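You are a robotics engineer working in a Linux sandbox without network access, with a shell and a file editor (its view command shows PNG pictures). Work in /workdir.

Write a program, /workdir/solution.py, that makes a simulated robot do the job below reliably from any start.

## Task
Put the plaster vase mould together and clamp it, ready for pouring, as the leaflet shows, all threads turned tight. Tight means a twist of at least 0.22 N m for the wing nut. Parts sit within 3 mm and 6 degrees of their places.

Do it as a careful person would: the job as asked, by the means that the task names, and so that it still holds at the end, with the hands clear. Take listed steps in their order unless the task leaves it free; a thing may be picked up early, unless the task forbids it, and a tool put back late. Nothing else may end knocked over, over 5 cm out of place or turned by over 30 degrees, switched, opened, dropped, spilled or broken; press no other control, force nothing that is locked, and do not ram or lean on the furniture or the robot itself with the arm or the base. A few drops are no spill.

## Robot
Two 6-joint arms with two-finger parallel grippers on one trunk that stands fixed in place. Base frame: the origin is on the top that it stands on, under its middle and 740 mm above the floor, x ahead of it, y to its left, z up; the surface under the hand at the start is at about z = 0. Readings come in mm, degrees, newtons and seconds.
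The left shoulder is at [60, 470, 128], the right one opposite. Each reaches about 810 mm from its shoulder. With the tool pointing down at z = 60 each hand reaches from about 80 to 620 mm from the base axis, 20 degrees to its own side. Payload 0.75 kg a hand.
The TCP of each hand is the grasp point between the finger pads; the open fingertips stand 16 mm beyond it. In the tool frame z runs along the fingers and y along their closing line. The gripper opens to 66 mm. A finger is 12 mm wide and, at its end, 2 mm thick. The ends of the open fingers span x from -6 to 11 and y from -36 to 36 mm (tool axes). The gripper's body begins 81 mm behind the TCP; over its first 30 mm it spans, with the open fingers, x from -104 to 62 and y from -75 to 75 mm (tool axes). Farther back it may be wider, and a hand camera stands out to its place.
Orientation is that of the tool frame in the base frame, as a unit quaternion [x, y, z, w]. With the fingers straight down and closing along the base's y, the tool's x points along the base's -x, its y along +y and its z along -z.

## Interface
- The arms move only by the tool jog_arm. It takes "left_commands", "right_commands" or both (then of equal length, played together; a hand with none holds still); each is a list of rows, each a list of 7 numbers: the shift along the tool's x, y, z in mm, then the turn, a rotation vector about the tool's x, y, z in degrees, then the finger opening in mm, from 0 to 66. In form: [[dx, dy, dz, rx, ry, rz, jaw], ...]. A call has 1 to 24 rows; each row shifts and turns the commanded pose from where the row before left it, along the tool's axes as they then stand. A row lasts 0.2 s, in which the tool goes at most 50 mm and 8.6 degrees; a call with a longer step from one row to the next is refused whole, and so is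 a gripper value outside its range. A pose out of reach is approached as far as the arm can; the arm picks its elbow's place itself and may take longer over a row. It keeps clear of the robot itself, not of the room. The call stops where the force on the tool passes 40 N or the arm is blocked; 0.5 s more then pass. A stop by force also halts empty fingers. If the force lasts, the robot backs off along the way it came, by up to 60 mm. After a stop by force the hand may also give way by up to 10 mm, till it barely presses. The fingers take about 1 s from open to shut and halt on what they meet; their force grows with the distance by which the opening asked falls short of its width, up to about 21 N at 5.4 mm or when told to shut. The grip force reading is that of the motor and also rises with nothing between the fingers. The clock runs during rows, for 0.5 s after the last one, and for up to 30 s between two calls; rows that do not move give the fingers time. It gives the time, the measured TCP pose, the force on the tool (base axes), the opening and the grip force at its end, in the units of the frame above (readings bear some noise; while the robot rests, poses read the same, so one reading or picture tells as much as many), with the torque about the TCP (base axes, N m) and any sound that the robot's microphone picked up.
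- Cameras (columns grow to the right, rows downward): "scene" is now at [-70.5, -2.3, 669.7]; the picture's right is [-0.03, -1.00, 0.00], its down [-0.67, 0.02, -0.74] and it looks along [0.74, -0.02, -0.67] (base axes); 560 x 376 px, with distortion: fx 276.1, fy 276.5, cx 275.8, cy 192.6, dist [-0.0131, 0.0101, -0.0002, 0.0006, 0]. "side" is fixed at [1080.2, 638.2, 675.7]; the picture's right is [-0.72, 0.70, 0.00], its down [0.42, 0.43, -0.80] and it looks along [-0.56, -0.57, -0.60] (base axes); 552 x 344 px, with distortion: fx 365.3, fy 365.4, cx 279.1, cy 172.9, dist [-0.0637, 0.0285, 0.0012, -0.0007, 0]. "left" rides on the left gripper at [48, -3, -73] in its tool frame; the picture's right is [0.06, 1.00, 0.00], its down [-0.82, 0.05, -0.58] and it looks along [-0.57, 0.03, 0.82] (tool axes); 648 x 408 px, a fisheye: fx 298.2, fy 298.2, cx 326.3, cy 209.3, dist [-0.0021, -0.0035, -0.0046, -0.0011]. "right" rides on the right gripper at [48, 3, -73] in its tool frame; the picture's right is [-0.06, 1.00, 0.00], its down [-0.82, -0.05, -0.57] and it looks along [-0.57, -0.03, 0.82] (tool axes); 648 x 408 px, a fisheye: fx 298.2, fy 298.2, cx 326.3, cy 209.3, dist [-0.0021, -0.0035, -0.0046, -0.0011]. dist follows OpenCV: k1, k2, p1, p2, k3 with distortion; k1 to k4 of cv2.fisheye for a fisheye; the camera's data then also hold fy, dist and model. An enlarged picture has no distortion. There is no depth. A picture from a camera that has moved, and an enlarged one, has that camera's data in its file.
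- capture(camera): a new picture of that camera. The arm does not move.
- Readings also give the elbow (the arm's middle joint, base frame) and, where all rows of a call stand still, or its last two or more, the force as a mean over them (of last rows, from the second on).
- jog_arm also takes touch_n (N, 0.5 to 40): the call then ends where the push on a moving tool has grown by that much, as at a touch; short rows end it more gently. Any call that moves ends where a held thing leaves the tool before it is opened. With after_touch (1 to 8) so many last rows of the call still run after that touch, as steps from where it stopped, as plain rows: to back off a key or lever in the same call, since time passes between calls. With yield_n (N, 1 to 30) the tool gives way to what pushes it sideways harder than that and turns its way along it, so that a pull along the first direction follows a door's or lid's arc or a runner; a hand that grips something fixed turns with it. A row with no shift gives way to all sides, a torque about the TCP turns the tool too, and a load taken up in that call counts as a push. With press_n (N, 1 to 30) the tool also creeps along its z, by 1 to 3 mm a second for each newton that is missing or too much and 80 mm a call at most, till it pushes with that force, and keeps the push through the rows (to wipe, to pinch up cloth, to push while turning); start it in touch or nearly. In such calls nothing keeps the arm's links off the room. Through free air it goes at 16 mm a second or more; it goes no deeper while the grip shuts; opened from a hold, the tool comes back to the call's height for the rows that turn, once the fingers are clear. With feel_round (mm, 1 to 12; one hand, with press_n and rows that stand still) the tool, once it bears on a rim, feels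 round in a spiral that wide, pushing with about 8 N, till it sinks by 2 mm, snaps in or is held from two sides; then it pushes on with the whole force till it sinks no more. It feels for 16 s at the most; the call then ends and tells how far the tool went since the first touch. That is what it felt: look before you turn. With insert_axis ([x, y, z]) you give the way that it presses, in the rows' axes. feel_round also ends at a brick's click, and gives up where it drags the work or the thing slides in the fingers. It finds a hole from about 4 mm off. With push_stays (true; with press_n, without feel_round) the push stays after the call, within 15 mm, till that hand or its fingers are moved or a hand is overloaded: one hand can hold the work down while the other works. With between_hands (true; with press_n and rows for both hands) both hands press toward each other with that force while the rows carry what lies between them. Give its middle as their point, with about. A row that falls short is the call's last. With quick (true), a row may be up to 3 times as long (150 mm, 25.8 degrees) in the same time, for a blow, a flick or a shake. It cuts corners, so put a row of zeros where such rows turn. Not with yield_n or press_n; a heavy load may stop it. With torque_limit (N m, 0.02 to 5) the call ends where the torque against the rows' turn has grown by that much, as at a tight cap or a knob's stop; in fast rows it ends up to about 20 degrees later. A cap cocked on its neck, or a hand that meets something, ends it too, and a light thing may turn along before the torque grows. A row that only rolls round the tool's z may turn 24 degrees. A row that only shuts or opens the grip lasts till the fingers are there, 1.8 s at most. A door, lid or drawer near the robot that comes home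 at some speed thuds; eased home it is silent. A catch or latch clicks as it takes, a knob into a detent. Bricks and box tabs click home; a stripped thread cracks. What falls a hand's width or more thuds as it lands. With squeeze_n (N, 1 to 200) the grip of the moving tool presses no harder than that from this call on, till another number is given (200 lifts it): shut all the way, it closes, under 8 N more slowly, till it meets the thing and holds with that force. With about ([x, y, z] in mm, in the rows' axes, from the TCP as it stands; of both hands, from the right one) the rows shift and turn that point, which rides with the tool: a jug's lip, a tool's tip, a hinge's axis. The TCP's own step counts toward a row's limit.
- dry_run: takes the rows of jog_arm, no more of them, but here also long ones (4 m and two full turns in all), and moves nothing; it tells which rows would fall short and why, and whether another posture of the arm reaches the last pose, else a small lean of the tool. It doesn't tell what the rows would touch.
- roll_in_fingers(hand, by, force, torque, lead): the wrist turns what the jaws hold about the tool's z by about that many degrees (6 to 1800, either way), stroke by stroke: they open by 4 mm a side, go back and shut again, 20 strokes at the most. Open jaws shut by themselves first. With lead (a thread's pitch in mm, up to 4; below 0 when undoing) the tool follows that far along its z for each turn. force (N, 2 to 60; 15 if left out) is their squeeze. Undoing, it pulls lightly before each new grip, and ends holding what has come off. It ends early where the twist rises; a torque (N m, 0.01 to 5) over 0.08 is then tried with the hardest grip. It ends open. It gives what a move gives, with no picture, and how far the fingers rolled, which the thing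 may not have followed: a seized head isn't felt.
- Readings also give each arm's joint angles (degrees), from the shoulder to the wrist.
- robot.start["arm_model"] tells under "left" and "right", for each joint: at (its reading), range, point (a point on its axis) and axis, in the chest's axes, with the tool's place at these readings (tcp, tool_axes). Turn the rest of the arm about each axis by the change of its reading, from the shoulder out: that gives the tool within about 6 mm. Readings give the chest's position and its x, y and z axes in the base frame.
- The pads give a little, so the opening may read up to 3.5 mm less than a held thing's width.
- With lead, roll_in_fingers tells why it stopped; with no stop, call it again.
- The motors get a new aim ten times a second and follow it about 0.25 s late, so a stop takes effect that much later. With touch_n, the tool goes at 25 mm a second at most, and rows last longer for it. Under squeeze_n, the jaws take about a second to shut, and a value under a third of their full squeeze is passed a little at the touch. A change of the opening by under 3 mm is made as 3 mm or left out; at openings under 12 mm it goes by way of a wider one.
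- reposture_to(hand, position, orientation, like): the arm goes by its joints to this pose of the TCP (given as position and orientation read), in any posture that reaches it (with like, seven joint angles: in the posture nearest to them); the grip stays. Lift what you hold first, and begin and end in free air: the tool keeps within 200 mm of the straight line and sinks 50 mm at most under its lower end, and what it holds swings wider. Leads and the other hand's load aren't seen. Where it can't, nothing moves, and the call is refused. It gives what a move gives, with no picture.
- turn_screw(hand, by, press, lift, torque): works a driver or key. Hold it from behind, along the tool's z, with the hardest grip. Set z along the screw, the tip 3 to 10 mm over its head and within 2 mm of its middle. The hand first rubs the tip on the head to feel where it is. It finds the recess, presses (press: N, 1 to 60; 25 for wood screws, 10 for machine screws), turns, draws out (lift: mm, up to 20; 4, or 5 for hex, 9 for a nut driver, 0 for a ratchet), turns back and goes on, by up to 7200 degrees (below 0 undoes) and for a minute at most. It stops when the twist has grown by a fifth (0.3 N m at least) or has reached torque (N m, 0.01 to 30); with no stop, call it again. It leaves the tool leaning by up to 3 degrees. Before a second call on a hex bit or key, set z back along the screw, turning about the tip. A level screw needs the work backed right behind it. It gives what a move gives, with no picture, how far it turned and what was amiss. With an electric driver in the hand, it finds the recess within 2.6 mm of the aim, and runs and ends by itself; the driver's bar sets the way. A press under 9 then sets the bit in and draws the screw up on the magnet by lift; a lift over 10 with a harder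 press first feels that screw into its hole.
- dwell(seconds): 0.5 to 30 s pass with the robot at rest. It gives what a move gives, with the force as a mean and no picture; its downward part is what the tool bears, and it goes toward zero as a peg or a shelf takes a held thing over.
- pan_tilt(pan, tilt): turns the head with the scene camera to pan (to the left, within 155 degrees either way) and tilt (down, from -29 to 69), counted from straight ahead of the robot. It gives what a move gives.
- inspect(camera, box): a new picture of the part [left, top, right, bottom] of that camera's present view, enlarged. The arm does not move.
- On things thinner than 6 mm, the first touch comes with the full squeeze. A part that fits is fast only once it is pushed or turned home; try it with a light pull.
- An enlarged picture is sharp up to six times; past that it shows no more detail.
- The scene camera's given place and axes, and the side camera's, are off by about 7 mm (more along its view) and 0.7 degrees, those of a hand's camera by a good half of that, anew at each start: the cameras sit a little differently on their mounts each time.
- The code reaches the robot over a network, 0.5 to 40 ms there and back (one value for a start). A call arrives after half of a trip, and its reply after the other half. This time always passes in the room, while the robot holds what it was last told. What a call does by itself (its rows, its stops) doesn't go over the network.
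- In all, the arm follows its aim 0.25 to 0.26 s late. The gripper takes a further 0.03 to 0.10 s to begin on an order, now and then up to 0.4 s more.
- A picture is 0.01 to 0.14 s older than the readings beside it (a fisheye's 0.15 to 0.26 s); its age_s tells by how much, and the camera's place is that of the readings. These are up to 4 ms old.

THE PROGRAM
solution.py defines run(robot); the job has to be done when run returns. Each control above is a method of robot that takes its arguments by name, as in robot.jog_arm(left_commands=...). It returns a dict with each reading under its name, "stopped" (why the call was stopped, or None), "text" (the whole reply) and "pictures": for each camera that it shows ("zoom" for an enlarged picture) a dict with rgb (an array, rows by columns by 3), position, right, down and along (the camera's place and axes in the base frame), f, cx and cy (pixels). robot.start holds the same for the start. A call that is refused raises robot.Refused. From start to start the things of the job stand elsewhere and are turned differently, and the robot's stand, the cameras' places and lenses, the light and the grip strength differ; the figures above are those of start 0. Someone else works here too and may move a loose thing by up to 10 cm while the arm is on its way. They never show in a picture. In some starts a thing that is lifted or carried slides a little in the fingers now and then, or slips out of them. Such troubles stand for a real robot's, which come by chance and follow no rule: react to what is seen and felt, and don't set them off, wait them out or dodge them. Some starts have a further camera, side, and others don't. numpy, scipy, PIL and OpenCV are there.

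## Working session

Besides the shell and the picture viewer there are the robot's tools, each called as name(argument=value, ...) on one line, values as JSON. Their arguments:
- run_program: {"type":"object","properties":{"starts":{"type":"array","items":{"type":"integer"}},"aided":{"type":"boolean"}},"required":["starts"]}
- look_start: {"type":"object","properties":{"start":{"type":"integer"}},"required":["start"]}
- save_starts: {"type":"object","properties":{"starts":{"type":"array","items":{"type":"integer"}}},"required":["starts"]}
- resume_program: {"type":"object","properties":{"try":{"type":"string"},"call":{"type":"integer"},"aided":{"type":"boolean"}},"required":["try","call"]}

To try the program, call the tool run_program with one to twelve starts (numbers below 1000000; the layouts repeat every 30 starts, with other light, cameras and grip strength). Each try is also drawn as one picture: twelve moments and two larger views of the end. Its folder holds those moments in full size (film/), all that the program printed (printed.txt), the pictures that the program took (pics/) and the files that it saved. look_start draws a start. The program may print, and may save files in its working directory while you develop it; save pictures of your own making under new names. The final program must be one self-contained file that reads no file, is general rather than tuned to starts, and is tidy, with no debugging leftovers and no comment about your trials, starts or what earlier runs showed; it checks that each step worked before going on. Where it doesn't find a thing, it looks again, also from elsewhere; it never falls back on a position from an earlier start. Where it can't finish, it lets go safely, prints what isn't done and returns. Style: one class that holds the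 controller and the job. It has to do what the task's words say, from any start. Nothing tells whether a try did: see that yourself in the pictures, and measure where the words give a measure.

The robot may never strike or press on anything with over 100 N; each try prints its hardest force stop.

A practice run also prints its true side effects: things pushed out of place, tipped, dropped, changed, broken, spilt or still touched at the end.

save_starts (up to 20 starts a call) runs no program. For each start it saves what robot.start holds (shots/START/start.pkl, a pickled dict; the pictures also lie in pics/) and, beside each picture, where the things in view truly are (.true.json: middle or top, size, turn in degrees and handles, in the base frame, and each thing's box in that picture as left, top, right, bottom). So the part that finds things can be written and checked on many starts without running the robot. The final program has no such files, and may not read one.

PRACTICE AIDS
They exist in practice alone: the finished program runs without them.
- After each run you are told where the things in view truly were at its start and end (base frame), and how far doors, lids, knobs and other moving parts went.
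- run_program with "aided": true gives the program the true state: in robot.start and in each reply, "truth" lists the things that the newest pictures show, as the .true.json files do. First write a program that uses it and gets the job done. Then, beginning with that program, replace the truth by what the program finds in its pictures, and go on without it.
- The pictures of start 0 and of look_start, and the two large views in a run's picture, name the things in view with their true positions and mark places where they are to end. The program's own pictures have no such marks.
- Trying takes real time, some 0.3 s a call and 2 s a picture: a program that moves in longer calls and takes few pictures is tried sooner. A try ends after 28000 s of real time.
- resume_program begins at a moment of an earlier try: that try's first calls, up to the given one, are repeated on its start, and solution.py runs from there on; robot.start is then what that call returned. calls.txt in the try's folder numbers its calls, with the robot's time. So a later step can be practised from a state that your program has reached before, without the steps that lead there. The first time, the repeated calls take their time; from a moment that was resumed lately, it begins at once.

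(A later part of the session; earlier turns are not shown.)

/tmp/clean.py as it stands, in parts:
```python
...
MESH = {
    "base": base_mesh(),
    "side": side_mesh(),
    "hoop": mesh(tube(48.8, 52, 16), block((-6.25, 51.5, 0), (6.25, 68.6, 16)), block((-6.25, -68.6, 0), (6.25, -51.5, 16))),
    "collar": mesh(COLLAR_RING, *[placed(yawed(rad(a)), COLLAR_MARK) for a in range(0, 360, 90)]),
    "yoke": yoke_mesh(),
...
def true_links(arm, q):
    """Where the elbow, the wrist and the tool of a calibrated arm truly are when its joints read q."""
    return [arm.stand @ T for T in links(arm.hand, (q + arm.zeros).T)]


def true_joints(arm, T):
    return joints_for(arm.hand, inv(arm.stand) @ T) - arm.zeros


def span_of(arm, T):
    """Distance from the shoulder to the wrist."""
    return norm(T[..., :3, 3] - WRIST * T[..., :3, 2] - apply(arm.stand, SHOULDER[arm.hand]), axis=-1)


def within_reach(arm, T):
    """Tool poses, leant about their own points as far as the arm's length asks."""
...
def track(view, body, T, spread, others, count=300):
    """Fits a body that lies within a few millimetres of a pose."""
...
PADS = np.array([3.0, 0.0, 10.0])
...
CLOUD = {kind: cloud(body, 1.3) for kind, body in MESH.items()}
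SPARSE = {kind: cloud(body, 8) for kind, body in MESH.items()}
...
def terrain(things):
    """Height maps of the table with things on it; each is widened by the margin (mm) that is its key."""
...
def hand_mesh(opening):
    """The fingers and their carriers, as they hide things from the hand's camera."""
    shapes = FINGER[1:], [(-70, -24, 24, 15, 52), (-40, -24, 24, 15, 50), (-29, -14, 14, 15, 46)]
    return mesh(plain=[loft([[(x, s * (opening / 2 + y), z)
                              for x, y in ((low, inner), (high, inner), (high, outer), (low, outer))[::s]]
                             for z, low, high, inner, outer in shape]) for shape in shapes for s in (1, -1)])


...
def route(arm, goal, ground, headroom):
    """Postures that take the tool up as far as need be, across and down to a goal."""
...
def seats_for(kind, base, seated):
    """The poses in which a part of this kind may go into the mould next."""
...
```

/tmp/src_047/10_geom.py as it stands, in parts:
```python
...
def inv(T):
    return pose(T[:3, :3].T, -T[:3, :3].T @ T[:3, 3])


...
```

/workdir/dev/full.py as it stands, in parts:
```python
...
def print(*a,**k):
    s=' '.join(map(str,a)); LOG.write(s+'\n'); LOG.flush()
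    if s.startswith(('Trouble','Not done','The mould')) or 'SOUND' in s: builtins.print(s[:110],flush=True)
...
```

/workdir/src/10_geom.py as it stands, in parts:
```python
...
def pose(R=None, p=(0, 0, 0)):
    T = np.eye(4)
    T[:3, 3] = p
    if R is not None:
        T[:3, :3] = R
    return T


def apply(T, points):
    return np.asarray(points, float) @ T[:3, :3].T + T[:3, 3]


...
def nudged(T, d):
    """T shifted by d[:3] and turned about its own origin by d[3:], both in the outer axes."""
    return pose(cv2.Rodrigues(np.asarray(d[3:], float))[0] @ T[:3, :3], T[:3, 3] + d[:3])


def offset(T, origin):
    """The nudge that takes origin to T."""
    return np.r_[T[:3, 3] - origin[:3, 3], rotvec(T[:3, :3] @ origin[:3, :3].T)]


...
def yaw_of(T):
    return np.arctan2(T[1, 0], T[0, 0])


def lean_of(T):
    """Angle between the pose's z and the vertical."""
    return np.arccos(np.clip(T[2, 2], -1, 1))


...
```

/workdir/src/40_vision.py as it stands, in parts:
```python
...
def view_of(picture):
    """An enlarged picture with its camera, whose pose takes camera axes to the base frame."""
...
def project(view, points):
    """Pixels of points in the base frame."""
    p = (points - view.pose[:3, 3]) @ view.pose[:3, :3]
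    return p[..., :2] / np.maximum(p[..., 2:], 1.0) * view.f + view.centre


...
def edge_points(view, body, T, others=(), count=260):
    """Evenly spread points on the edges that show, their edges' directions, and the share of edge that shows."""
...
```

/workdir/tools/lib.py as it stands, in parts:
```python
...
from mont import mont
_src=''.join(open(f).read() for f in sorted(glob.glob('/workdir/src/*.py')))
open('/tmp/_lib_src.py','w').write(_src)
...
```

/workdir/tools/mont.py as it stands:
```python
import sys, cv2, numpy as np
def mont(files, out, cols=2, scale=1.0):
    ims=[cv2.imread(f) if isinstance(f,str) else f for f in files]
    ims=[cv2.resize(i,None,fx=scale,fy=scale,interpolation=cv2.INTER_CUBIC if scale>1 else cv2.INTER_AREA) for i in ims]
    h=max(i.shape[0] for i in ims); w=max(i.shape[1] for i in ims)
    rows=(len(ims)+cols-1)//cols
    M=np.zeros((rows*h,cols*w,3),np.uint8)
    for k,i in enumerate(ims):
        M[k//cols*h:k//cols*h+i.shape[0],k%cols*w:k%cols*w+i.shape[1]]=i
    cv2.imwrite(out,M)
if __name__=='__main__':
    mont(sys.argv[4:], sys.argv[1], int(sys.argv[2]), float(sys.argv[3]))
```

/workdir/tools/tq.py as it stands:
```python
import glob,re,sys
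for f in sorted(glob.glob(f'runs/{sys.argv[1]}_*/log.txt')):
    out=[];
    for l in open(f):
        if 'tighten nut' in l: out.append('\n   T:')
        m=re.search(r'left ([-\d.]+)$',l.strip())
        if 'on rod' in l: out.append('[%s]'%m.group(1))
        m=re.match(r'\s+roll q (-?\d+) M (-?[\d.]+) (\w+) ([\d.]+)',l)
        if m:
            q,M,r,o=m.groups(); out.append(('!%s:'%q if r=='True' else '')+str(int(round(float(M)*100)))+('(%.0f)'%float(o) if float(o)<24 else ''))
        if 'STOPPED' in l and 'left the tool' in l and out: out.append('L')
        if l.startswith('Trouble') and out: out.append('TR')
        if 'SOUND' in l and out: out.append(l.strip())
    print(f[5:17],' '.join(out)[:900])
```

View /workdir/view/a.png

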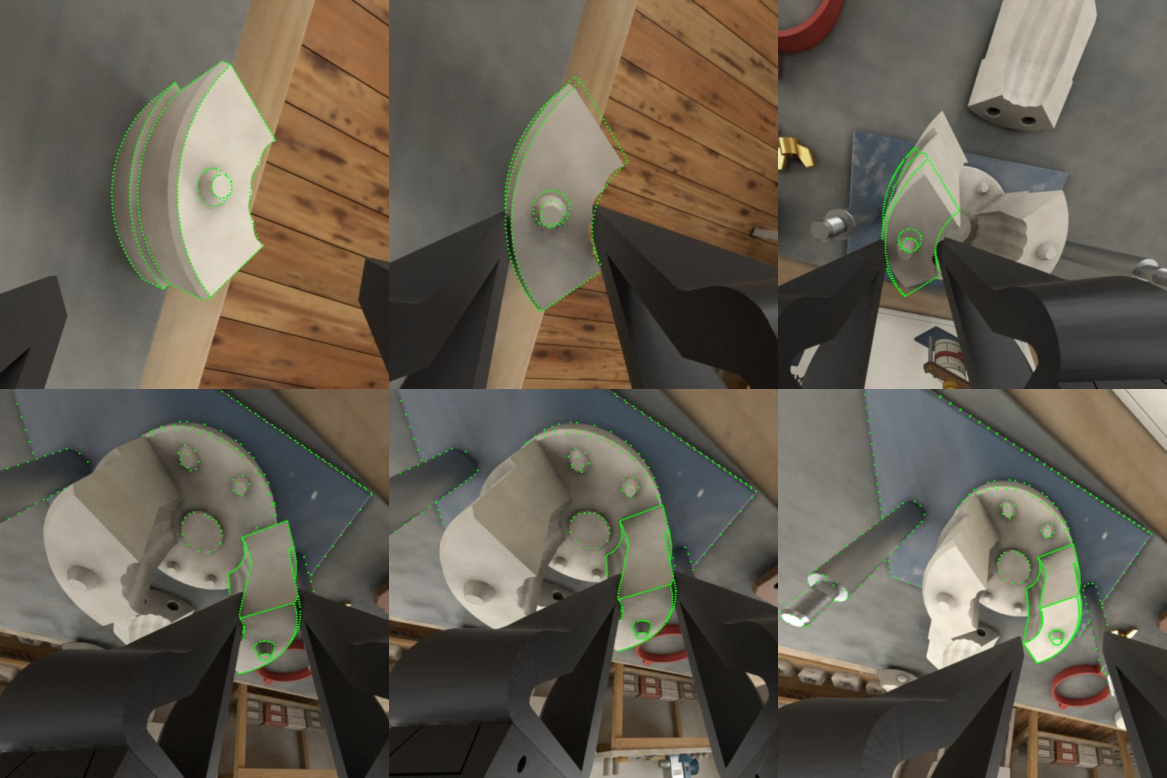

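```bash
cd /workdir; cat dev/base.py | head -120; ls runs/065_start201/pics | tail -60 | head -40; sed -n 234,272p runs/065_start201/calls.txt | cut -c1-120
```

```text
import pickle, time, base64, io
np.set_printoptions(precision=1, suppress=True, linewidth=200)
SHOTS=[0]; VERBOSE=True
def deg(d): return np.r_[d[:3],np.degrees(d[3:])]
_fit=fit; _locate=locate
def shot(view,items,name):
    im=np.clip(view.rgb,0,255).astype(np.uint8)[...,::-1].copy()
    for b,T,others in items:
        e=edge_points(view,b,T,others,400)
        for p,o in zip(project(view,apply(T,e.points)),[1]*999):
            cv2.circle(im,tuple(int(round(x*16)) for x in p),14,(0,255,0) if o else (255,0,255),-1,cv2.LINE_AA,4)
    cv2.imwrite(f'{name}.jpg',im,[cv2.IMWRITE_JPEG_QUALITY,88])
def traced(name,show=lambda *a,**k:''):
    old=getattr(MouldJob,name)
    def new(self,*a,**k):
        print(f'[{self.clock:.0f}] {name}',*[x.hand if hasattr(x,'hand') else x.kind if hasattr(x,'kind') else x if isinstance(x,(str,int)) else '' for x in a],flush=True)
        return old(self,*a,**k)
    setattr(MouldJob,name,new)
_note=MouldJob.note
def note(self,reply):
    self.clock=reply.get('clock',getattr(self,'clock',0)); self.calls=getattr(self,'calls',-1)+1; self.reply=reply
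    if reply.get('stopped'): print('   STOPPED',reply['stopped'])
    for k in reply:
        if 'sound' in k or 'heard' in k:
            if reply[k]: print('   SOUND',reply[k])
    if 'truth' in reply: self.truth=reply['truth']
    return _note(self,reply)
MouldJob.note=note
_look=MouldJob.look
def look(self,arm,points):
    v=_look(self,arm,points); SHOTS[0]+=1; v.n=SHOTS[0]; v.items=[]
    pickle.dump(dict(pic=self.reply['pictures']['zoom'],pose=v.pose,tool=self.tool(arm),opening=arm.opening,things=[(t.kind,t.pose) for t in self.things()],truth=getattr(self,'truth',None)),open(f'v{v.n:03d}.pkl','wb'))
    return v
MouldJob.look=look
def logged(view,body,T0,r,others):
    if hasattr(view,'n'):
        kind=next((k for k,m in MESH.items() if m is body),'mould')
        print(f'   v{view.n} {kind} score {r.score:.2f} share {r.share:.2f} moved {deg(offset(r.pose,T0))}',flush=True)
        view.items=[i for i in view.items if i[0] is not body]+[(body,r.pose,others)]; shot(view,view.items,f'v{view.n:03d}')
DEPTH=[0]
def locate(view,kind,guesses,reach,others=(),*a,**k):
    DEPTH[0]+=1; r=_locate(view,kind,guesses,reach,others,*a,**k); DEPTH[0]-=1
    logged(view,MESH[kind],guesses[len(guesses)//2],r,others); return r
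def checkpoint(job,name):
    pickle.dump({k:v for k,v in vars(job).items() if k not in('robot','reply','truth')},open(f'cp_{name}.pkl','wb')); print(f'CHECKPOINT {name} call {job.calls}')
def restore(job,blob):
    vars(job).update(pickle.loads(base64.b64decode(blob)))
    for t in job.seated: t.tight=getattr(t,'tight',True); t.missed=False
    for a in job.arms: a.mishaps={k:0*GRIPS[k].cost for k in GRIPS}; a.band=getattr(a,'band',MouldJob.DEAD_BAND); a.anchor=getattr(a,'anchor',None)
    job.pulls=getattr(job,'pulls',0); job.random=getattr(job,'random',np.random.default_rng(0)); job.note(job.robot.start); job.calls-=1
_track=track
def track(view,body,T,spread,others,*a,**k):
    r=_track(view,body,T,spread,others,*a,**k)
    if r.score>getattr(view,'best',{}).get(id(body),0): view.best={**getattr(view,'best',{}),id(body):r.score+.03}; logged(view,body,T,r,others)
    return r
_misfit=misfit
def misfit(kind,T,seat):
    m=_misfit(kind,T,seat); M=pose(None,MESH[kind].middle); print(f'   misfit {m:.2f}',deg(offset(inv(seat@M)@T@M,np.eye(4)))); return m
_settle=MouldJob.settle
def settle(self,arm,goal,within=1,point=(3,0,10)):
    c=self.calls; r=_settle(self,arm,goal,within,point)
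    if within<1.2 or self.calls-c>5: print(f'   settle {self.calls-c} calls, left',apply(self.tool(arm),point)-apply(goal,point))
    return r
MouldJob.settle=settle
_setjaw=MouldJob.set_jaw
def set_jaw(self,arm,o,**k):
    _setjaw(self,arm,o,**k)
    if o==0: print('   closed',arm.opening,self.reply[arm.hand+'_grasp_force'])
MouldJob.set_jaw=set_jaw
_next=next_move
def next_move(arms,kind,start,*a):
    t=time.time(); m=_next(arms,kind,start,*a)
    if len(a)<4 and m and time.time()-t<3 and not VERBOSE: return m
    print('   plan',kind,m and f'{m.arm.hand} cost {m.cost:.1f} n{m.count} lean {np.degrees(np.pi-lean_of(start@m.approach)):.0f}/{np.degrees(np.pi-lean_of(m.target@m.grip.tool)):.0f} s{np.degrees(norm(rotvec(m.approach[:3,:3].T@m.grip.tool[:3,:3]))):.0f} w{m.grip.width:.0f} at {m.grip.tool[:3,3].round()} from {start[:2,3].round()} t{np.degrees(lean_of(start)):.0f} r{np.degrees(np.arcsin(start[2,0])):.0f} to {m.target[:3,3].round()} t{np.degrees(lean_of(m.target)):.0f}',f'{time.time()-t:.1f}s'); return m
def begin(robot):
    job=MouldJob(robot)
    if 'BLOB' in globals():
        restore(job,BLOB); return job
    for arm in job.arms: job.take_charge(arm)
    job.survey()
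    for arm in job.arms:
        job.measure_mount(arm); job.calibrate(arm); job.park(arm)
    checkpoint(job,'cal'); return job
def true_of(job,word,near):
    c=[t for t in job.truth if t['name'].endswith(word)]
    t=min(c,key=lambda t:norm(np.array(t['centre'])-near)) if c else None
    return t and (t['centre'],t['yaw'],t.get('tilt'))
_roll=MouldJob.roll
def roll(self,arm,angle,step,**k):
    r=_roll(self,arm,angle,step,**k)
    if 0<angle<.1 or r: print('   roll q %.0f M %.2f'%(np.degrees(arm.q[5]),arm.moment[2]),r,arm.opening,self.tool(arm)[:3,3])
    return r
MouldJob.roll=roll
_onrod=MouldJob.find_on_rod
def find_on_rod(self,arm,nut):
    r=_onrod(self,arm,nut); print('   on rod, left %.1f'%r[1]); return r
MouldJob.find_on_rod=find_on_rod
_press=MouldJob.press
def press(self,arm,goal,radius):
    H=[]; g=MouldJob.glide
    def glide(self,arm,*goals,**k):
        g(self,arm,*goals,**k); H.append(('~' if len(goals)>1 else '')+'%.0f>%.1f'%(goals[-1][2,3]-goal[2,3],self.tool(arm)[2,3]-goal[2,3]))
    h=self.tool(arm)[2,3]-goal[2,3]; MouldJob.glide=glide
    try: return _press(self,arm,goal,radius)
    finally: MouldJob.glide=g; print('   press %.1f'%h,*H)
MouldJob.press=press
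432_zoom.json
432_zoom.png
433_zoom.json
433_zoom.png
434_zoom.json
434_zoom.png
435_zoom.json
435_zoom.png
436_zoom.json
436_zoom.png
437_zoom.json
437_zoom.png
438_zoom.json
438_zoom.png
439_zoom.json
439_zoom.png
440_zoom.json
440_zoom.png
441_zoom.json
441_zoom.png
442_zoom.json
442_zoom.png
443_zoom.json
443_zoom.png
444_zoom.json
444_zoom.png
445_zoom.json
445_zoom.png
446_zoom.json
446_zoom.png
447_zoom.json
447_zoom.png
448_zoom.json
448_zoom.png
449_zoom.json
449_zoom.png
450_zoom.json
450_zoom.png
451_zoom.json
451_zoom.png
234 355.6 s inspect
235 361.4 s jog_arm
236 363.5 s jog_arm
237 363.5 s inspect
238 363.5 s inspect
239 363.5 s inspect
240 363.5 s inspect
241 363.5 s inspect
242 363.5 s inspect
243 363.6 s inspect
244 363.6 s inspect
245 370.0 s jog_arm
246 372.4 s jog_arm
247 373.4 s dwell
248 373.4 s inspect
249 375.0 s jog_arm
250 376.3 s jog_arm
251 377.4 s jog_arm
252 378.6 s jog_arm
253 379.7 s jog_arm
254 380.6 s jog_arm
255 382.2 s jog_arm
256 383.9 s jog_arm
257 384.9 s dwell
258 384.9 s inspect
259 390.6 s jog_arm
260 395.9 s jog_arm
261 401.3 s jog_arm
262 402.6 s jog_arm
263 403.6 s dwell
264 403.6 s inspect
265 409.4 s jog_arm
266 414.7 s jog_arm
267 420.0 s jog_arm
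268 421.1 s jog_arm
269 422.9 s jog_arm
270 424.0 s jog_arm
271 425.5 s jog_arm
272 427.6 s jog_arm
```

```bash
cd /workdir; cat > tools/held.py <<'E'
import sys,pickle
src=''.join(open(f).read() for f in sorted(__import__('glob').glob('/workdir/src/*.py')))
exec(src)
np.set_printoptions(precision=1,suppress=True,linewidth=200)
def load(run,n):
    d=pickle.load(open(f'/workdir/runs/{run}/v{n:03d}.pkl','rb')); v=view_of(d['pic']); v.pose=d['pose']; v.blockers=[(hand_mesh(d['opening']),d['tool'])]
    return d,v
def draw(view,items,name):
    im=np.clip(view.rgb,0,255).astype(np.uint8)[...,::-1].copy()
    for b,T in items:
        e=edge_points(view,b,T,(),400)
        for p in project(view,apply(T,e.points)): cv2.circle(im,tuple(int(round(x*16)) for x in p),14,(0,255,0),-1,cv2.LINE_AA,4)
    cv2.imwrite(name,im)
E
cat > /tmp/h.py <<'E'
exec(open('/workdir/tools/held.py').read())
run='065_start201'
d37,v37=load(run,37); d36,v36=load(run,36)
print(d36['opening'],d37['opening'])
T36=[T for k,T in d37['things'] if k=='side'][-1]; 
for k,T in d37['things']:
    if k=='side': print(T[:3,3])
G=inv(d36['tool'])@T36
rng=np.random.default_rng(0)
for name,d,v in (('a',d36,v36),('b',d37,v37)):
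    pads=d['tool']@pose(None,PADS); exp=d['tool']@G; res=[]
    for i in range(150):
        ch=nudged(np.eye(4),np.r_[rng.normal(0,(3,1,3)),rng.normal(0,(0.1,0.15,0.12))])
        f=track(v,MESH['side'],pads@ch@inv(pads)@exp,(3,3,3,.1,.1,.1),[])
        o=offset(inv(pads)@f.pose@inv(exp)@pads,np.eye(4)); res.append((f.score,f.share,np.r_[o[:3],np.degrees(o[3:])],f.pose))
    res.sort(key=lambda r:-r[0])
    for r in res[:5]: print(name,'%.2f %.2f'%r[:2],r[2])
    draw(v,[(MESH['side'],res[0][3])],f'/workdir/view/h{name}.jpg')
E
python3 /tmp/h.py; python3 tools/mont.py view/a.png 2 1 view/ha.jpg view/hb.jpg
```

```text
26.2 25.1
[381.7 -33.   40.2]
[381.7 -33.   40.2]
[ 628.3 -249.6   12.1]
[ 663.4 -101.1   42.7]
a 0.76 0.69 [-1.8 -0.4  1.8  0.3  0.6 -1.5]
a 0.76 0.69 [-1.8 -0.4  1.8  0.2  0.6 -1.5]
a 0.76 0.69 [-1.8 -0.4  1.8  0.3  0.5 -1.5]
a 0.76 0.69 [-1.8 -0.4  1.8  0.2  0.6 -1.5]
a 0.75 0.70 [-1.8 -0.4  1.8  0.1  0.9 -1.5]
b 0.44 0.65 [-5.2 -1.8  2.1 -2.8  8.9 -2.9]
b 0.43 0.59 [ -6.   -1.6   1.3  -1.5 -14.1   0.5]
b 0.43 0.64 [-5.4 -1.9  0.5 -1.6  1.1 -2.2]
b 0.39 0.62 [-5.1 -1.  -0.2  1.1 -3.3 -4.8]
b 0.38 0.58 [-4.6 -0.5 -2.5 -5.1  0.7 -6.8]
```

View /workdir/view/a.png

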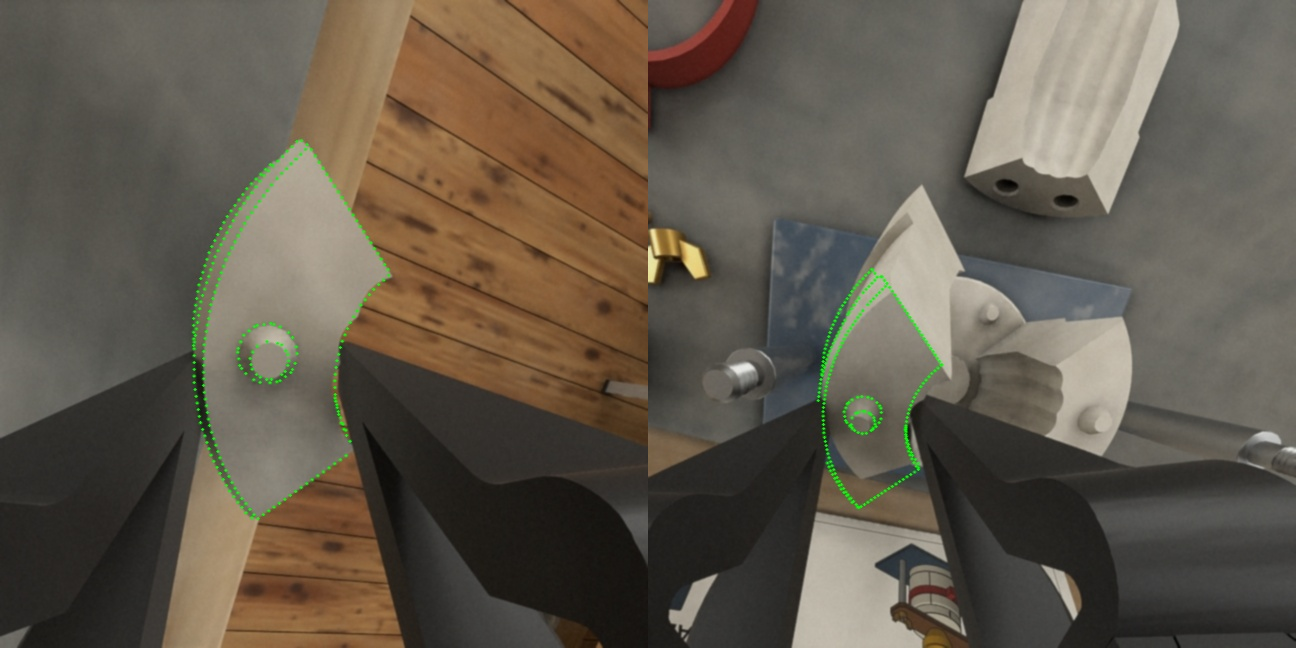

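```bash
cd /workdir; cat > /tmp/h2.py <<'E'
exec(open('/workdir/tools/held.py').read())
from scipy.spatial import cKDTree
run='065_start201'
d37,v37=load(run,37); d36,v36=load(run,36)
cp=pickle.load(open(f'/workdir/runs/{run}/cp_4.pkl','rb'))
arm=cp['arms'][1]
sides=[T for k,T in d37['things'] if k=='side']
T36=sides[-1]; G=inv(d36['tool'])@T36
print('yaws',[np.degrees(yaw_of(T)) for T in sides])
arm.q=true_joints(arm,d36['tool']); arm.opening=26; arm.load=Record(kind='side',pose=T36); arm.grip=Record(tool=inv(G))
base=[T for k,T in d37['things'] if k=='base'][0]
things=[Record(kind=k,pose=T) for k,T in d37['things'] if T is not T36]
ground=terrain(things)
seats=seats_for('side',base,[Record(kind='side',pose=T) for T in sides[:2]]).poses
print([np.degrees(yaw_of(s)) for s in seats])
goal=within_reach(arm,seats[0]@pose(None,(10,0,18))@inv(G))
print('goal vs reached',offset(d37['tool'],goal))
path=route(arm,goal,ground,0)
trees=[cKDTree(apply(T,CLOUD['side'])) for T in sides[:2]]+[cKDTree(apply(base,CLOUD['base']))]
for i,q in enumerate(path):
    t=true_links(arm,q)[2]; S=t@G; P=apply(S,SPARSE['side'])
    print(i,np.degrees(q).round(),t[:3,3].round(),'lean side %.0f low %.0f span %.0f'%(np.degrees(lean_of(S)),P[:,2].min(),span_of(arm,t)),np.array([tr.query(P)[0].min() for tr in trees]))
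E
python3 /tmp/h2.py
```

```text
yaws [np.float64(6.595260751490805), np.float64(-83.40473924850919), np.float64(-99.73041729529267), np.float64(-171.12758841298393)]
[np.float64(96.59526075149081)]
goal vs reached [ 0.2  0.5  3.1  0.  -0.   0. ]
0 [26. 46. 43. 16. 69. 87.] [ 614. -129.  123.] lean side 19 low 48 span 583 [179.8 183.8 159.8]
1 [26. 47. 37. 16. 73. 89.] [ 614. -129.  145.] lean side 19 low 69 span 590 [182.  185.9 166.2]
2 [26. 47. 32. 16. 77. 90.] [ 614. -129.  166.] lean side 19 low 91 span 595 [185.9 190.5 174.5]
3 [26. 45. 32. 16. 77. 90.] [ 614. -129.  187.] lean side 21 low 113 span 596 [190.7 195.4 186.9]
4 [26. 43. 32. 16. 76. 91.] [ 614. -129.  209.] lean side 24 low 135 span 596 [197.8 202.4 201.3]
5 [26. 42. 32. 16. 75. 91.] [ 614. -129.  230.] lean side 26 low 157 span 596 [206.8 211.7 217.4]
6 [26. 40. 32. 16. 74. 91.] [ 614. -129.  252.] lean side 29 low 179 span 596 [217.3 222.4 226.1]
7 [26. 40. 32. 16. 74. 91.] [ 614. -129.  252.] lean side 29 low 179 span 596 [217.3 222.4 226.1]
8 [28. 40. 32. 15. 75. 84.] [ 606. -121.  251.] lean side 31 low 178 span 595 [206.7 212.1 216. ]
9 [29. 40. 32. 14. 75. 76.] [ 598. -114.  250.] lean side 32 low 177 span 595 [195.4 201.4 205.9]
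10 [30. 40. 32. 13. 76. 68.] [ 590. -107.  249.] lean side 34 low 175 span 595 [183.8 190.5 196. ]
11 [31. 39. 32. 12. 77. 60.] [ 582. -100.  248.] lean side 35 low 173 span 595 [172.6 179.4 185.8]
12 [32. 39. 32. 11. 78. 53.] [574. -93. 247.] lean side 37 low 171 span 595 [162.  169.  175.2]
13 [34. 39. 32. 10. 78. 45.] [566. -87. 246.] lean side 38 low 169 span 595 [151.6 159.3 165.3]
14 [35. 39. 32.  9. 79. 37.] [558. -81. 246.] lean side 39 low 165 span 595 [141.9 150.  156.2]
15 [36. 39. 32.  8. 80. 29.] [550. -75. 245.] lean side 40 low 163 span 595 [132.7 140.9 147.1]
16 [37. 39. 32.  7. 81. 21.] [541. -69. 244.] lean side 41 low 160 span 595 [124.3 132.7 138.8]
17 [38. 39. 32.  6. 82. 14.] [533. -63. 244.] lean side 41 low 158 span 595 [116.7 125.4 131.5]
18 [40. 39. 32.  5. 82.  6.] [525. -58. 244.] lean side 42 low 157 span 596 [109.8 119.2 125.1]
19 [41. 39. 32.  4. 83. -2.] [516. -53. 243.] lean side 42 low 156 span 596 [103.6 113.9 119.8]
20 [ 42.  39.  32.   3.  84. -10.] [508. -48. 243.] lean side 41 low 155 span 596 [ 98.2 109.5 115.5]
21 [ 43.  38.  32.   2.  85. -18.] [500. -43. 243.] lean side 41 low 155 span 596 [ 93.4 105.3 112.2]
22 [ 44.  38.  32.   1.  86. -25.] [491. -39. 243.] lean side 40 low 155 span 595 [ 89.  101.3 109.8]
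23 [ 46.  38.  32.   0.  86. -33.] [483. -34. 243.] lean side 39 low 156 span 596 [ 83.3  97.9 108.4]
24 [ 47.  38.  32.  -0.  87. -41.] [474. -30. 243.] lean side 38 low 157 span 595 [ 78.   94.7 107.9]
25 [ 48.  38.  32.  -1.  88. -49.] [466. -26. 243.] lean side 36 low 158 span 596 [ 73.5  91.3 105.4]
26 [ 49.  38.  32.  -2.  89. -57.] [457. -22. 244.] lean side 34 low 160 span 596 [69.1 88.  94.2]
27 [ 50.  38.  32.  -3.  90. -64.] [449. -19. 244.] lean side 32 low 162 span 596 [65.1 85.5 83.9]
28 [ 52.  38.  32.  -4.  90. -72.] [440. -15. 244.] lean side 30 low 164 span 596 [62.  83.7 73.5]
29 [ 53.  38.  32.  -5.  91. -80.] [432. -12. 245.] lean side 28 low 165 span 596 [59.4 81.7 63.9]
30 [ 54.  37.  32.  -6.  92. -88.] [423.  -9. 245.] lean side 25 low 167 span 596 [57.8 79.6 55. ]
31 [ 55.  37.  32.  -7.  93. -96.] [414.  -6. 246.] lean side 22 low 168 span 596 [57.1 77.9 45.6]
32 [  56.   37.   32.   -8.   94. -103.] [406.  -3. 247.] lean side 20 low 169 span 596 [57.5 77.  37.9]
33 [  58.   37.   32.   -9.   94. -111.] [397.  -1. 248.] lean side 17 low 171 span 596 [58.8 76.9 33.3]
34 [  59.   37.   32.  -10.   95. -119.] [389.   2. 249.] lean side 14 low 172 span 596 [60.8 77.6 31.1]
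35 [  60.   37.   32.  -11.   96. -127.] [380.   4. 250.] lean side 11 low 174 span 595 [63.6 79.  30.8]
36 [  61.   37.   32.  -12.   97. -135.] [372.   6. 251.] lean side 8 low 175 span 596 [66.4 81.2 30.8]
37 [  62.   37.   32.  -13.   98. -142.] [363.   8. 252.] lean side 5 low 177 span 595 [69.3 83.7 31. ]
38 [  62.   37.   32.  -13.   98. -142.] [363.   8. 252.] lean side 5 low 177 span 595 [69.3 83.7 31. ]
39 [  62.   39.   32.  -13.   99. -142.] [363.   8. 232.] lean side 2 low 157 span 596 [48.9 66.3 14.5]
40 [  62.   39.   35.  -12.   98. -141.] [363.   8. 212.] lean side 0 low 138 span 593 [28.7 51.8 13.3]
41 [  62.   37.   42.  -12.   92. -140.] [363.   8. 192.] lean side 0 low 118 span 584 [11.  44.4 10.2]
42 [  62.   37.   48.  -12.   88. -139.] [363.   8. 172.] lean side 0 low 98 span 575 [ 7.8 42.3 10.3]
43 [  62.   36.   52.  -12.   84. -138.] [363.   8. 152.] lean side 0 low 78 span 568 [ 7.8 44.6 10.3]
44 [  62.   36.   56.  -13.   80. -137.] [363.   8. 132.] lean side 0 low 58 span 560 [ 7.8 44.8 10.2]
```

```bash
cd /workdir; cat tools/tr.sh; B=12 sh tools/tr.sh 065_start231 | cut -c1-190; echo ======; B=10 sh tools/tr.sh 065_start194 | cut -c1-190 | tail -40; echo =====; B=6 sh tools/tr.sh 065_start247 | cut -c1-190; python3 tools/tq.py 065
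```

```text
# context of each trouble
for r in "$@"; do echo "=== $r"; grep -v "roll q\|base score 0.[6-9]\|STOPPED\|CHECKP\|mould score 0.[6-9]" /workdir/runs/$r/log.txt | sed 's/  */ /g' | grep -B${B:-5} "^Trouble" | grep -v "^--" | cut -c1-125; done
=== 065_start231
 plan nut right cost 8.7 n2 lean 45/22 s0 w12 at [17. 8. 18.] from [616. 8.] t90 r18 to [ 333. -394. 16.] t27 1.5s
 v79 nut score 0.50 share 0.79 moved [ 7. -14.6 -1.2 0.7 0.3 -31.1]
 v80 nut score 0.85 share 0.91 moved [ 1. 1.5 -0.7 34.4 -1.6 0.1]
 plan nut right cost 18.1 n2 lean 43/43 s15 w36 at [-4. 11. 13.] from [622. -7.] t91 r-17 to [ 398. -261. 16.] t27 18.8s
 v81 nut score 0.84 share 0.90 moved [ 1.8 0.7 -1.1 -0.2 0.8 0.2]
 plan nut left cost 18.1 n3 lean 45/29 s0 w12 at [-17. 8. 18.] from [622. -8.] t90 r-17 to [542. 8. 16.] t27 17.2s
 v82 nut score 0.78 share 0.90 moved [ 0.4 2.8 -0.1 0.1 0. -0.3]
 closed 11.3 32.9
 v83 nut score 0.86 share 0.31 moved [-0.3 0.1 0.7 0.3 1.3 0.9]
 plan nut left cost 15.9 n3 lean 45/29 s0 w12 at [-17. 7. 17.] from [623. -4.] t88 r-18 to [542. 8. 16.] t27 2.3s
[1104] set_down left 
 v84 nut score 0.84 share 0.31 moved [ 0.5 -0.2 -0.4 -1.3 -0.1 0.6]
Trouble: the nut gets no nearer to its place.
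======
=== 065_start194
 v1 nut score 0.55 share 0.96 moved [ 1.4 2.8 -1.7 12.9 14.6 10.4]
 v1 nut score 0.48 share 0.87 moved [-6.2 3.3 -0.5 -7.2 -4.4 -3.8]
 v1 nut score 0.51 share 0.89 moved [ 1.8 0.7 -1.3 -3. 4.9 -84.6]
 v1 nut score 0.46 share 0.82 moved [-5.3 4.5 -0.9 7. -9.9 77.7]
 new ba(424,-51,90/0) fu(411,252,1/1) ho(531,150,90/0) yo(330,220,90/0) co(553,353,-20/0) si(320,-344,-161/0) si(411,-196,-12
[19] calibrate left
[63] calibrate right
[119] draw_base
 pull 1 [-15.5 58. 0. ] ('left', np.float64(1.5), 15)
 closed 13.3 24.4
Trouble: the left arm was stopped: stopped in row 11 (left hand): the held thing left the tool; the commanded pose is now the
[970] fit_part nut
 plan nut left cost 18.0 n2 lean 12/57 s12 w12 at [16. 12. 16.] from [301. 65.] t89 r2 to [455. 208. 16.] t27 3.5s
 plan nut left cost 18.0 n2 lean 12/57 s12 w12 at [16. 12. 16.] from [301. 65.] t89 r2 to [455. 208. 16.] t27 4.3s
 v77 nut score 0.70 share 0.88 moved [ 0.4 -2.6 0.7 16.6 -1.3 -1.1]
 plan nut left cost 17.1 n2 lean 10/51 s24 w12 at [17. 9. 17.] from [302. 63.] t90 r18 to [455. 208. 16.] t27 6.2s
 v78 nut score 0.51 share 0.85 moved [ 1.6 -0.3 -2.6 -23. -4.7 -4.3]
 plan nut left cost 17.6 n2 lean 22/51 s12 w12 at [17. 11. 18.] from [303. 63.] t81 r-3 to [455. 208. 16.] t27 4.4s
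 v79 nut score 0.80 share 0.86 moved [-1.1 0.5 0.7 21.4 5.3 4.3]
 plan nut left cost 16.1 n2 lean 11/51 s24 w12 at [17. 9. 17.] from [302. 63.] t90 r17 to [455. 208. 16.] t27 2.4s
 v80 nut score 0.51 share 0.87 moved [ 1.3 -0.6 -2.6 -21.5 -5. -3.4]
Trouble: the nut can't be taken.
[1013] fit_part nut
 plan nut left cost 18.4 n3 lean 9/18 s0 w11 at [-3. 12. 6.] from [303. 63.] t82 r-4 to [520. 125. 20.] t90 5.0s
 plan nut left cost 18.4 n3 lean 9/18 s0 w11 at [-3. 12. 6.] from [303. 63.] t82 r-4 to [520. 125. 20.] t90 4.5s
 v82 nut score 0.77 share 0.88 moved [-0.7 0.8 0.5 21.4 5. 3.4]
 plan nut left cost 20.1 n2 lean 11/51 s24 w12 at [17. 9. 17.] from [302. 63.] t90 r17 to [455. 208. 16.] t27 1.7s
 v83 nut score 0.56 share 0.86 moved [ 0.8 -1.1 -3.4 -22.9 -3.4 -2.9]
 plan nut left cost 18.2 n3 lean 7/11 s0 w11 at [-5. 12. 6.] from [302. 63.] t83 r-5 to [520. 125. 20.] t90 3.5s
 v84 nut score 0.63 share 0.87 moved [-0.1 0.1 -1. 23.7 0.9 2.7]
 plan nut left cost 16.2 n2 lean 15/45 s24 w12 at [15. 10. 13.] from [302. 63.] t88 r18 to [520. 208. 16.] t27 2.2s
 v85 nut score 0.82 share 0.87 moved [ 0.4 0.6 1.7 -0.3 2.1 0.6]
Trouble: the nut can't be taken.
=====
=== 065_start247
 on rod, left 0.8
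[873] fit_part nut
 plan nut left cost 33.3 n4 lean 41/42 s0 w11 at [ 9. 15. 6.] from [620. 34.] t87 r19 to [391. 159. 20.] t90 16.7s
 plan nut left cost 33.3 n4 lean 41/42 s0 w11 at [ 9. 15. 6.] from [620. 34.] t87 r19 to [391. 159. 20.] t90 13.4s
 v72 nut score 0.57 share 0.78 moved [ 5.5 7.7 -6.2 1. -1.6 4.2]
 closed 0.0 26.4
Trouble: the fingers have not closed on the thing.
065_start194 
   T: [7.6] 5 9 12 15 [5.8] 14 8 12 9 [3.4] 7 11 14 !100:-6 45(16) 50(17) 50(17) 60(17) [2.2] TR TR 
   T: [7.5] 7 5 11 6 [4.9] 10 4 6 8 [2.5] 9 8 8 !90:1 36(16) 48(16) 57(16) [0.2]
065_start196 
   T: [6.9] 13 13 12 13 [5.2] 10 8 13 11 [1.7] 13 10 14 !96:3 68(16) [-0.2] 
   T: [7.8] 10 10 8 10 [5.2] 8 12 9 8 [2.5] 8 9 7 !97:-7 58(16) [1.7]
065_start200 
   T: [6.4] 10 9 13 10 [4.9] 11 13 13 11 [2.6] 10 11 9 !96:2 49(16) 68(16) [0.9] 
   T: [7.6] 6 9 10 8 [6.0] 6 9 7 7 [3.3] 3 9 3 !95:-7 45(16) 56(16) [2.1]
065_start201 
065_start203 
   T: [6.0] 11 14 13 12 [4.6] 10 9 17 8 [1.9] 9 9 12 !97:-1 58(15) [1.8] 
   T: [7.9] 10 8 7 5 [5.2] 9 13 8 9 [3.1] 9 10 9 !96:-3 53(16) 62(17) [1.6]
065_start213 
   T: [6.4] 8 7 9 9 [5.0] 12 8 10 8 [1.9] 8 9 12 !94:-7 40(16) 71(16) [-0.0] 
   T: [7.7] 13 8 9 6 [5.9] 11 12 12 8 [2.8] 13 11 12 !90:-1 52(16) 60(16) [1.6]
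065_start217 
   T: [5.9] 13 11 13 7 [4.3] 8 14 9 7 [1.7] 8 12 10 !93:-3 78(15) [1.8] 
   T: [7.9] 7 11 13 8 [5.7] 10 12 9 11 [3.3] 13 5 8 !96:1 67(15) [2.2]
065_start219 
   T: [7.2] 7 11 7 9 [5.0] 8 11 8 11 [1.8] 7 10 5 !97:2 62(16) [0.2] 
   T: [7.7] 9 8 9 9 [5.8] 11 8 11 10 [3.5] 8 11 11 !97:-3 40(16) 59(16) [1.9]
065_start220 
   T: [7.6] 11 6 7 8 [5.6] 10 8 11 5 [2.9] 4 11 13 !93:2 46(16) 57(16) [-0.2] 
   T: [7.8] 8 8 7 13 [5.8] 10 9 5 6 [3.1] 7 11 4 !94:-4 37(16) 49(16) 60(16) [1.4]
065_start231 
   T: [6.3] 13 12 11 9 [3.4] 11 12 10 12 [1.5] 12 11 13 !96:4 38(16) 51(16) 49(16) 78(16) [-0.7] TR 
   T: [7.9] 8 7 11 7 [5.3] 12 14 3 6 [3.0] 8 9 11 !112:0 62(16) [1.0]
065_start243 
   T: [7.4] 7 4 6 7 [5.0] 9 7 8 7 [2.0] 7 14 3 !93:3 49(16) 51(17) 54(18) 55(18) 57(17) [0.7] 
   T: [7.9] 10 13 13 9 [5.7] 11 11 10 11 [3.2] 11 10 9 !92:-10 38(16) 51(16) 61(16) [1.6]
065_start247 
   T: [6.0] 13 12 11 11 [4.1] 9 10 12 8 [1.7] 8 10 11 !95:-6 41(16) 41(16) 46(16) 59(16) [0.8] TR 
   T: [7.9] 12 10 11 10 [6.0] 9 14 13 7 [3.5] 10 8 8 !96:-6 40(16) 53(16) 64(16) [2.3]
```

```bash
cd /workdir/runs; python3 ../tools/mont.py ../view/a.png 3 0.65 065_start194/v077.jpg 065_start194/v078.jpg 065_start194/v080.jpg 065_start231/v079.jpg 065_start247/v072.jpg 065_start231/v080.jpg
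```

```text
(no output)
```

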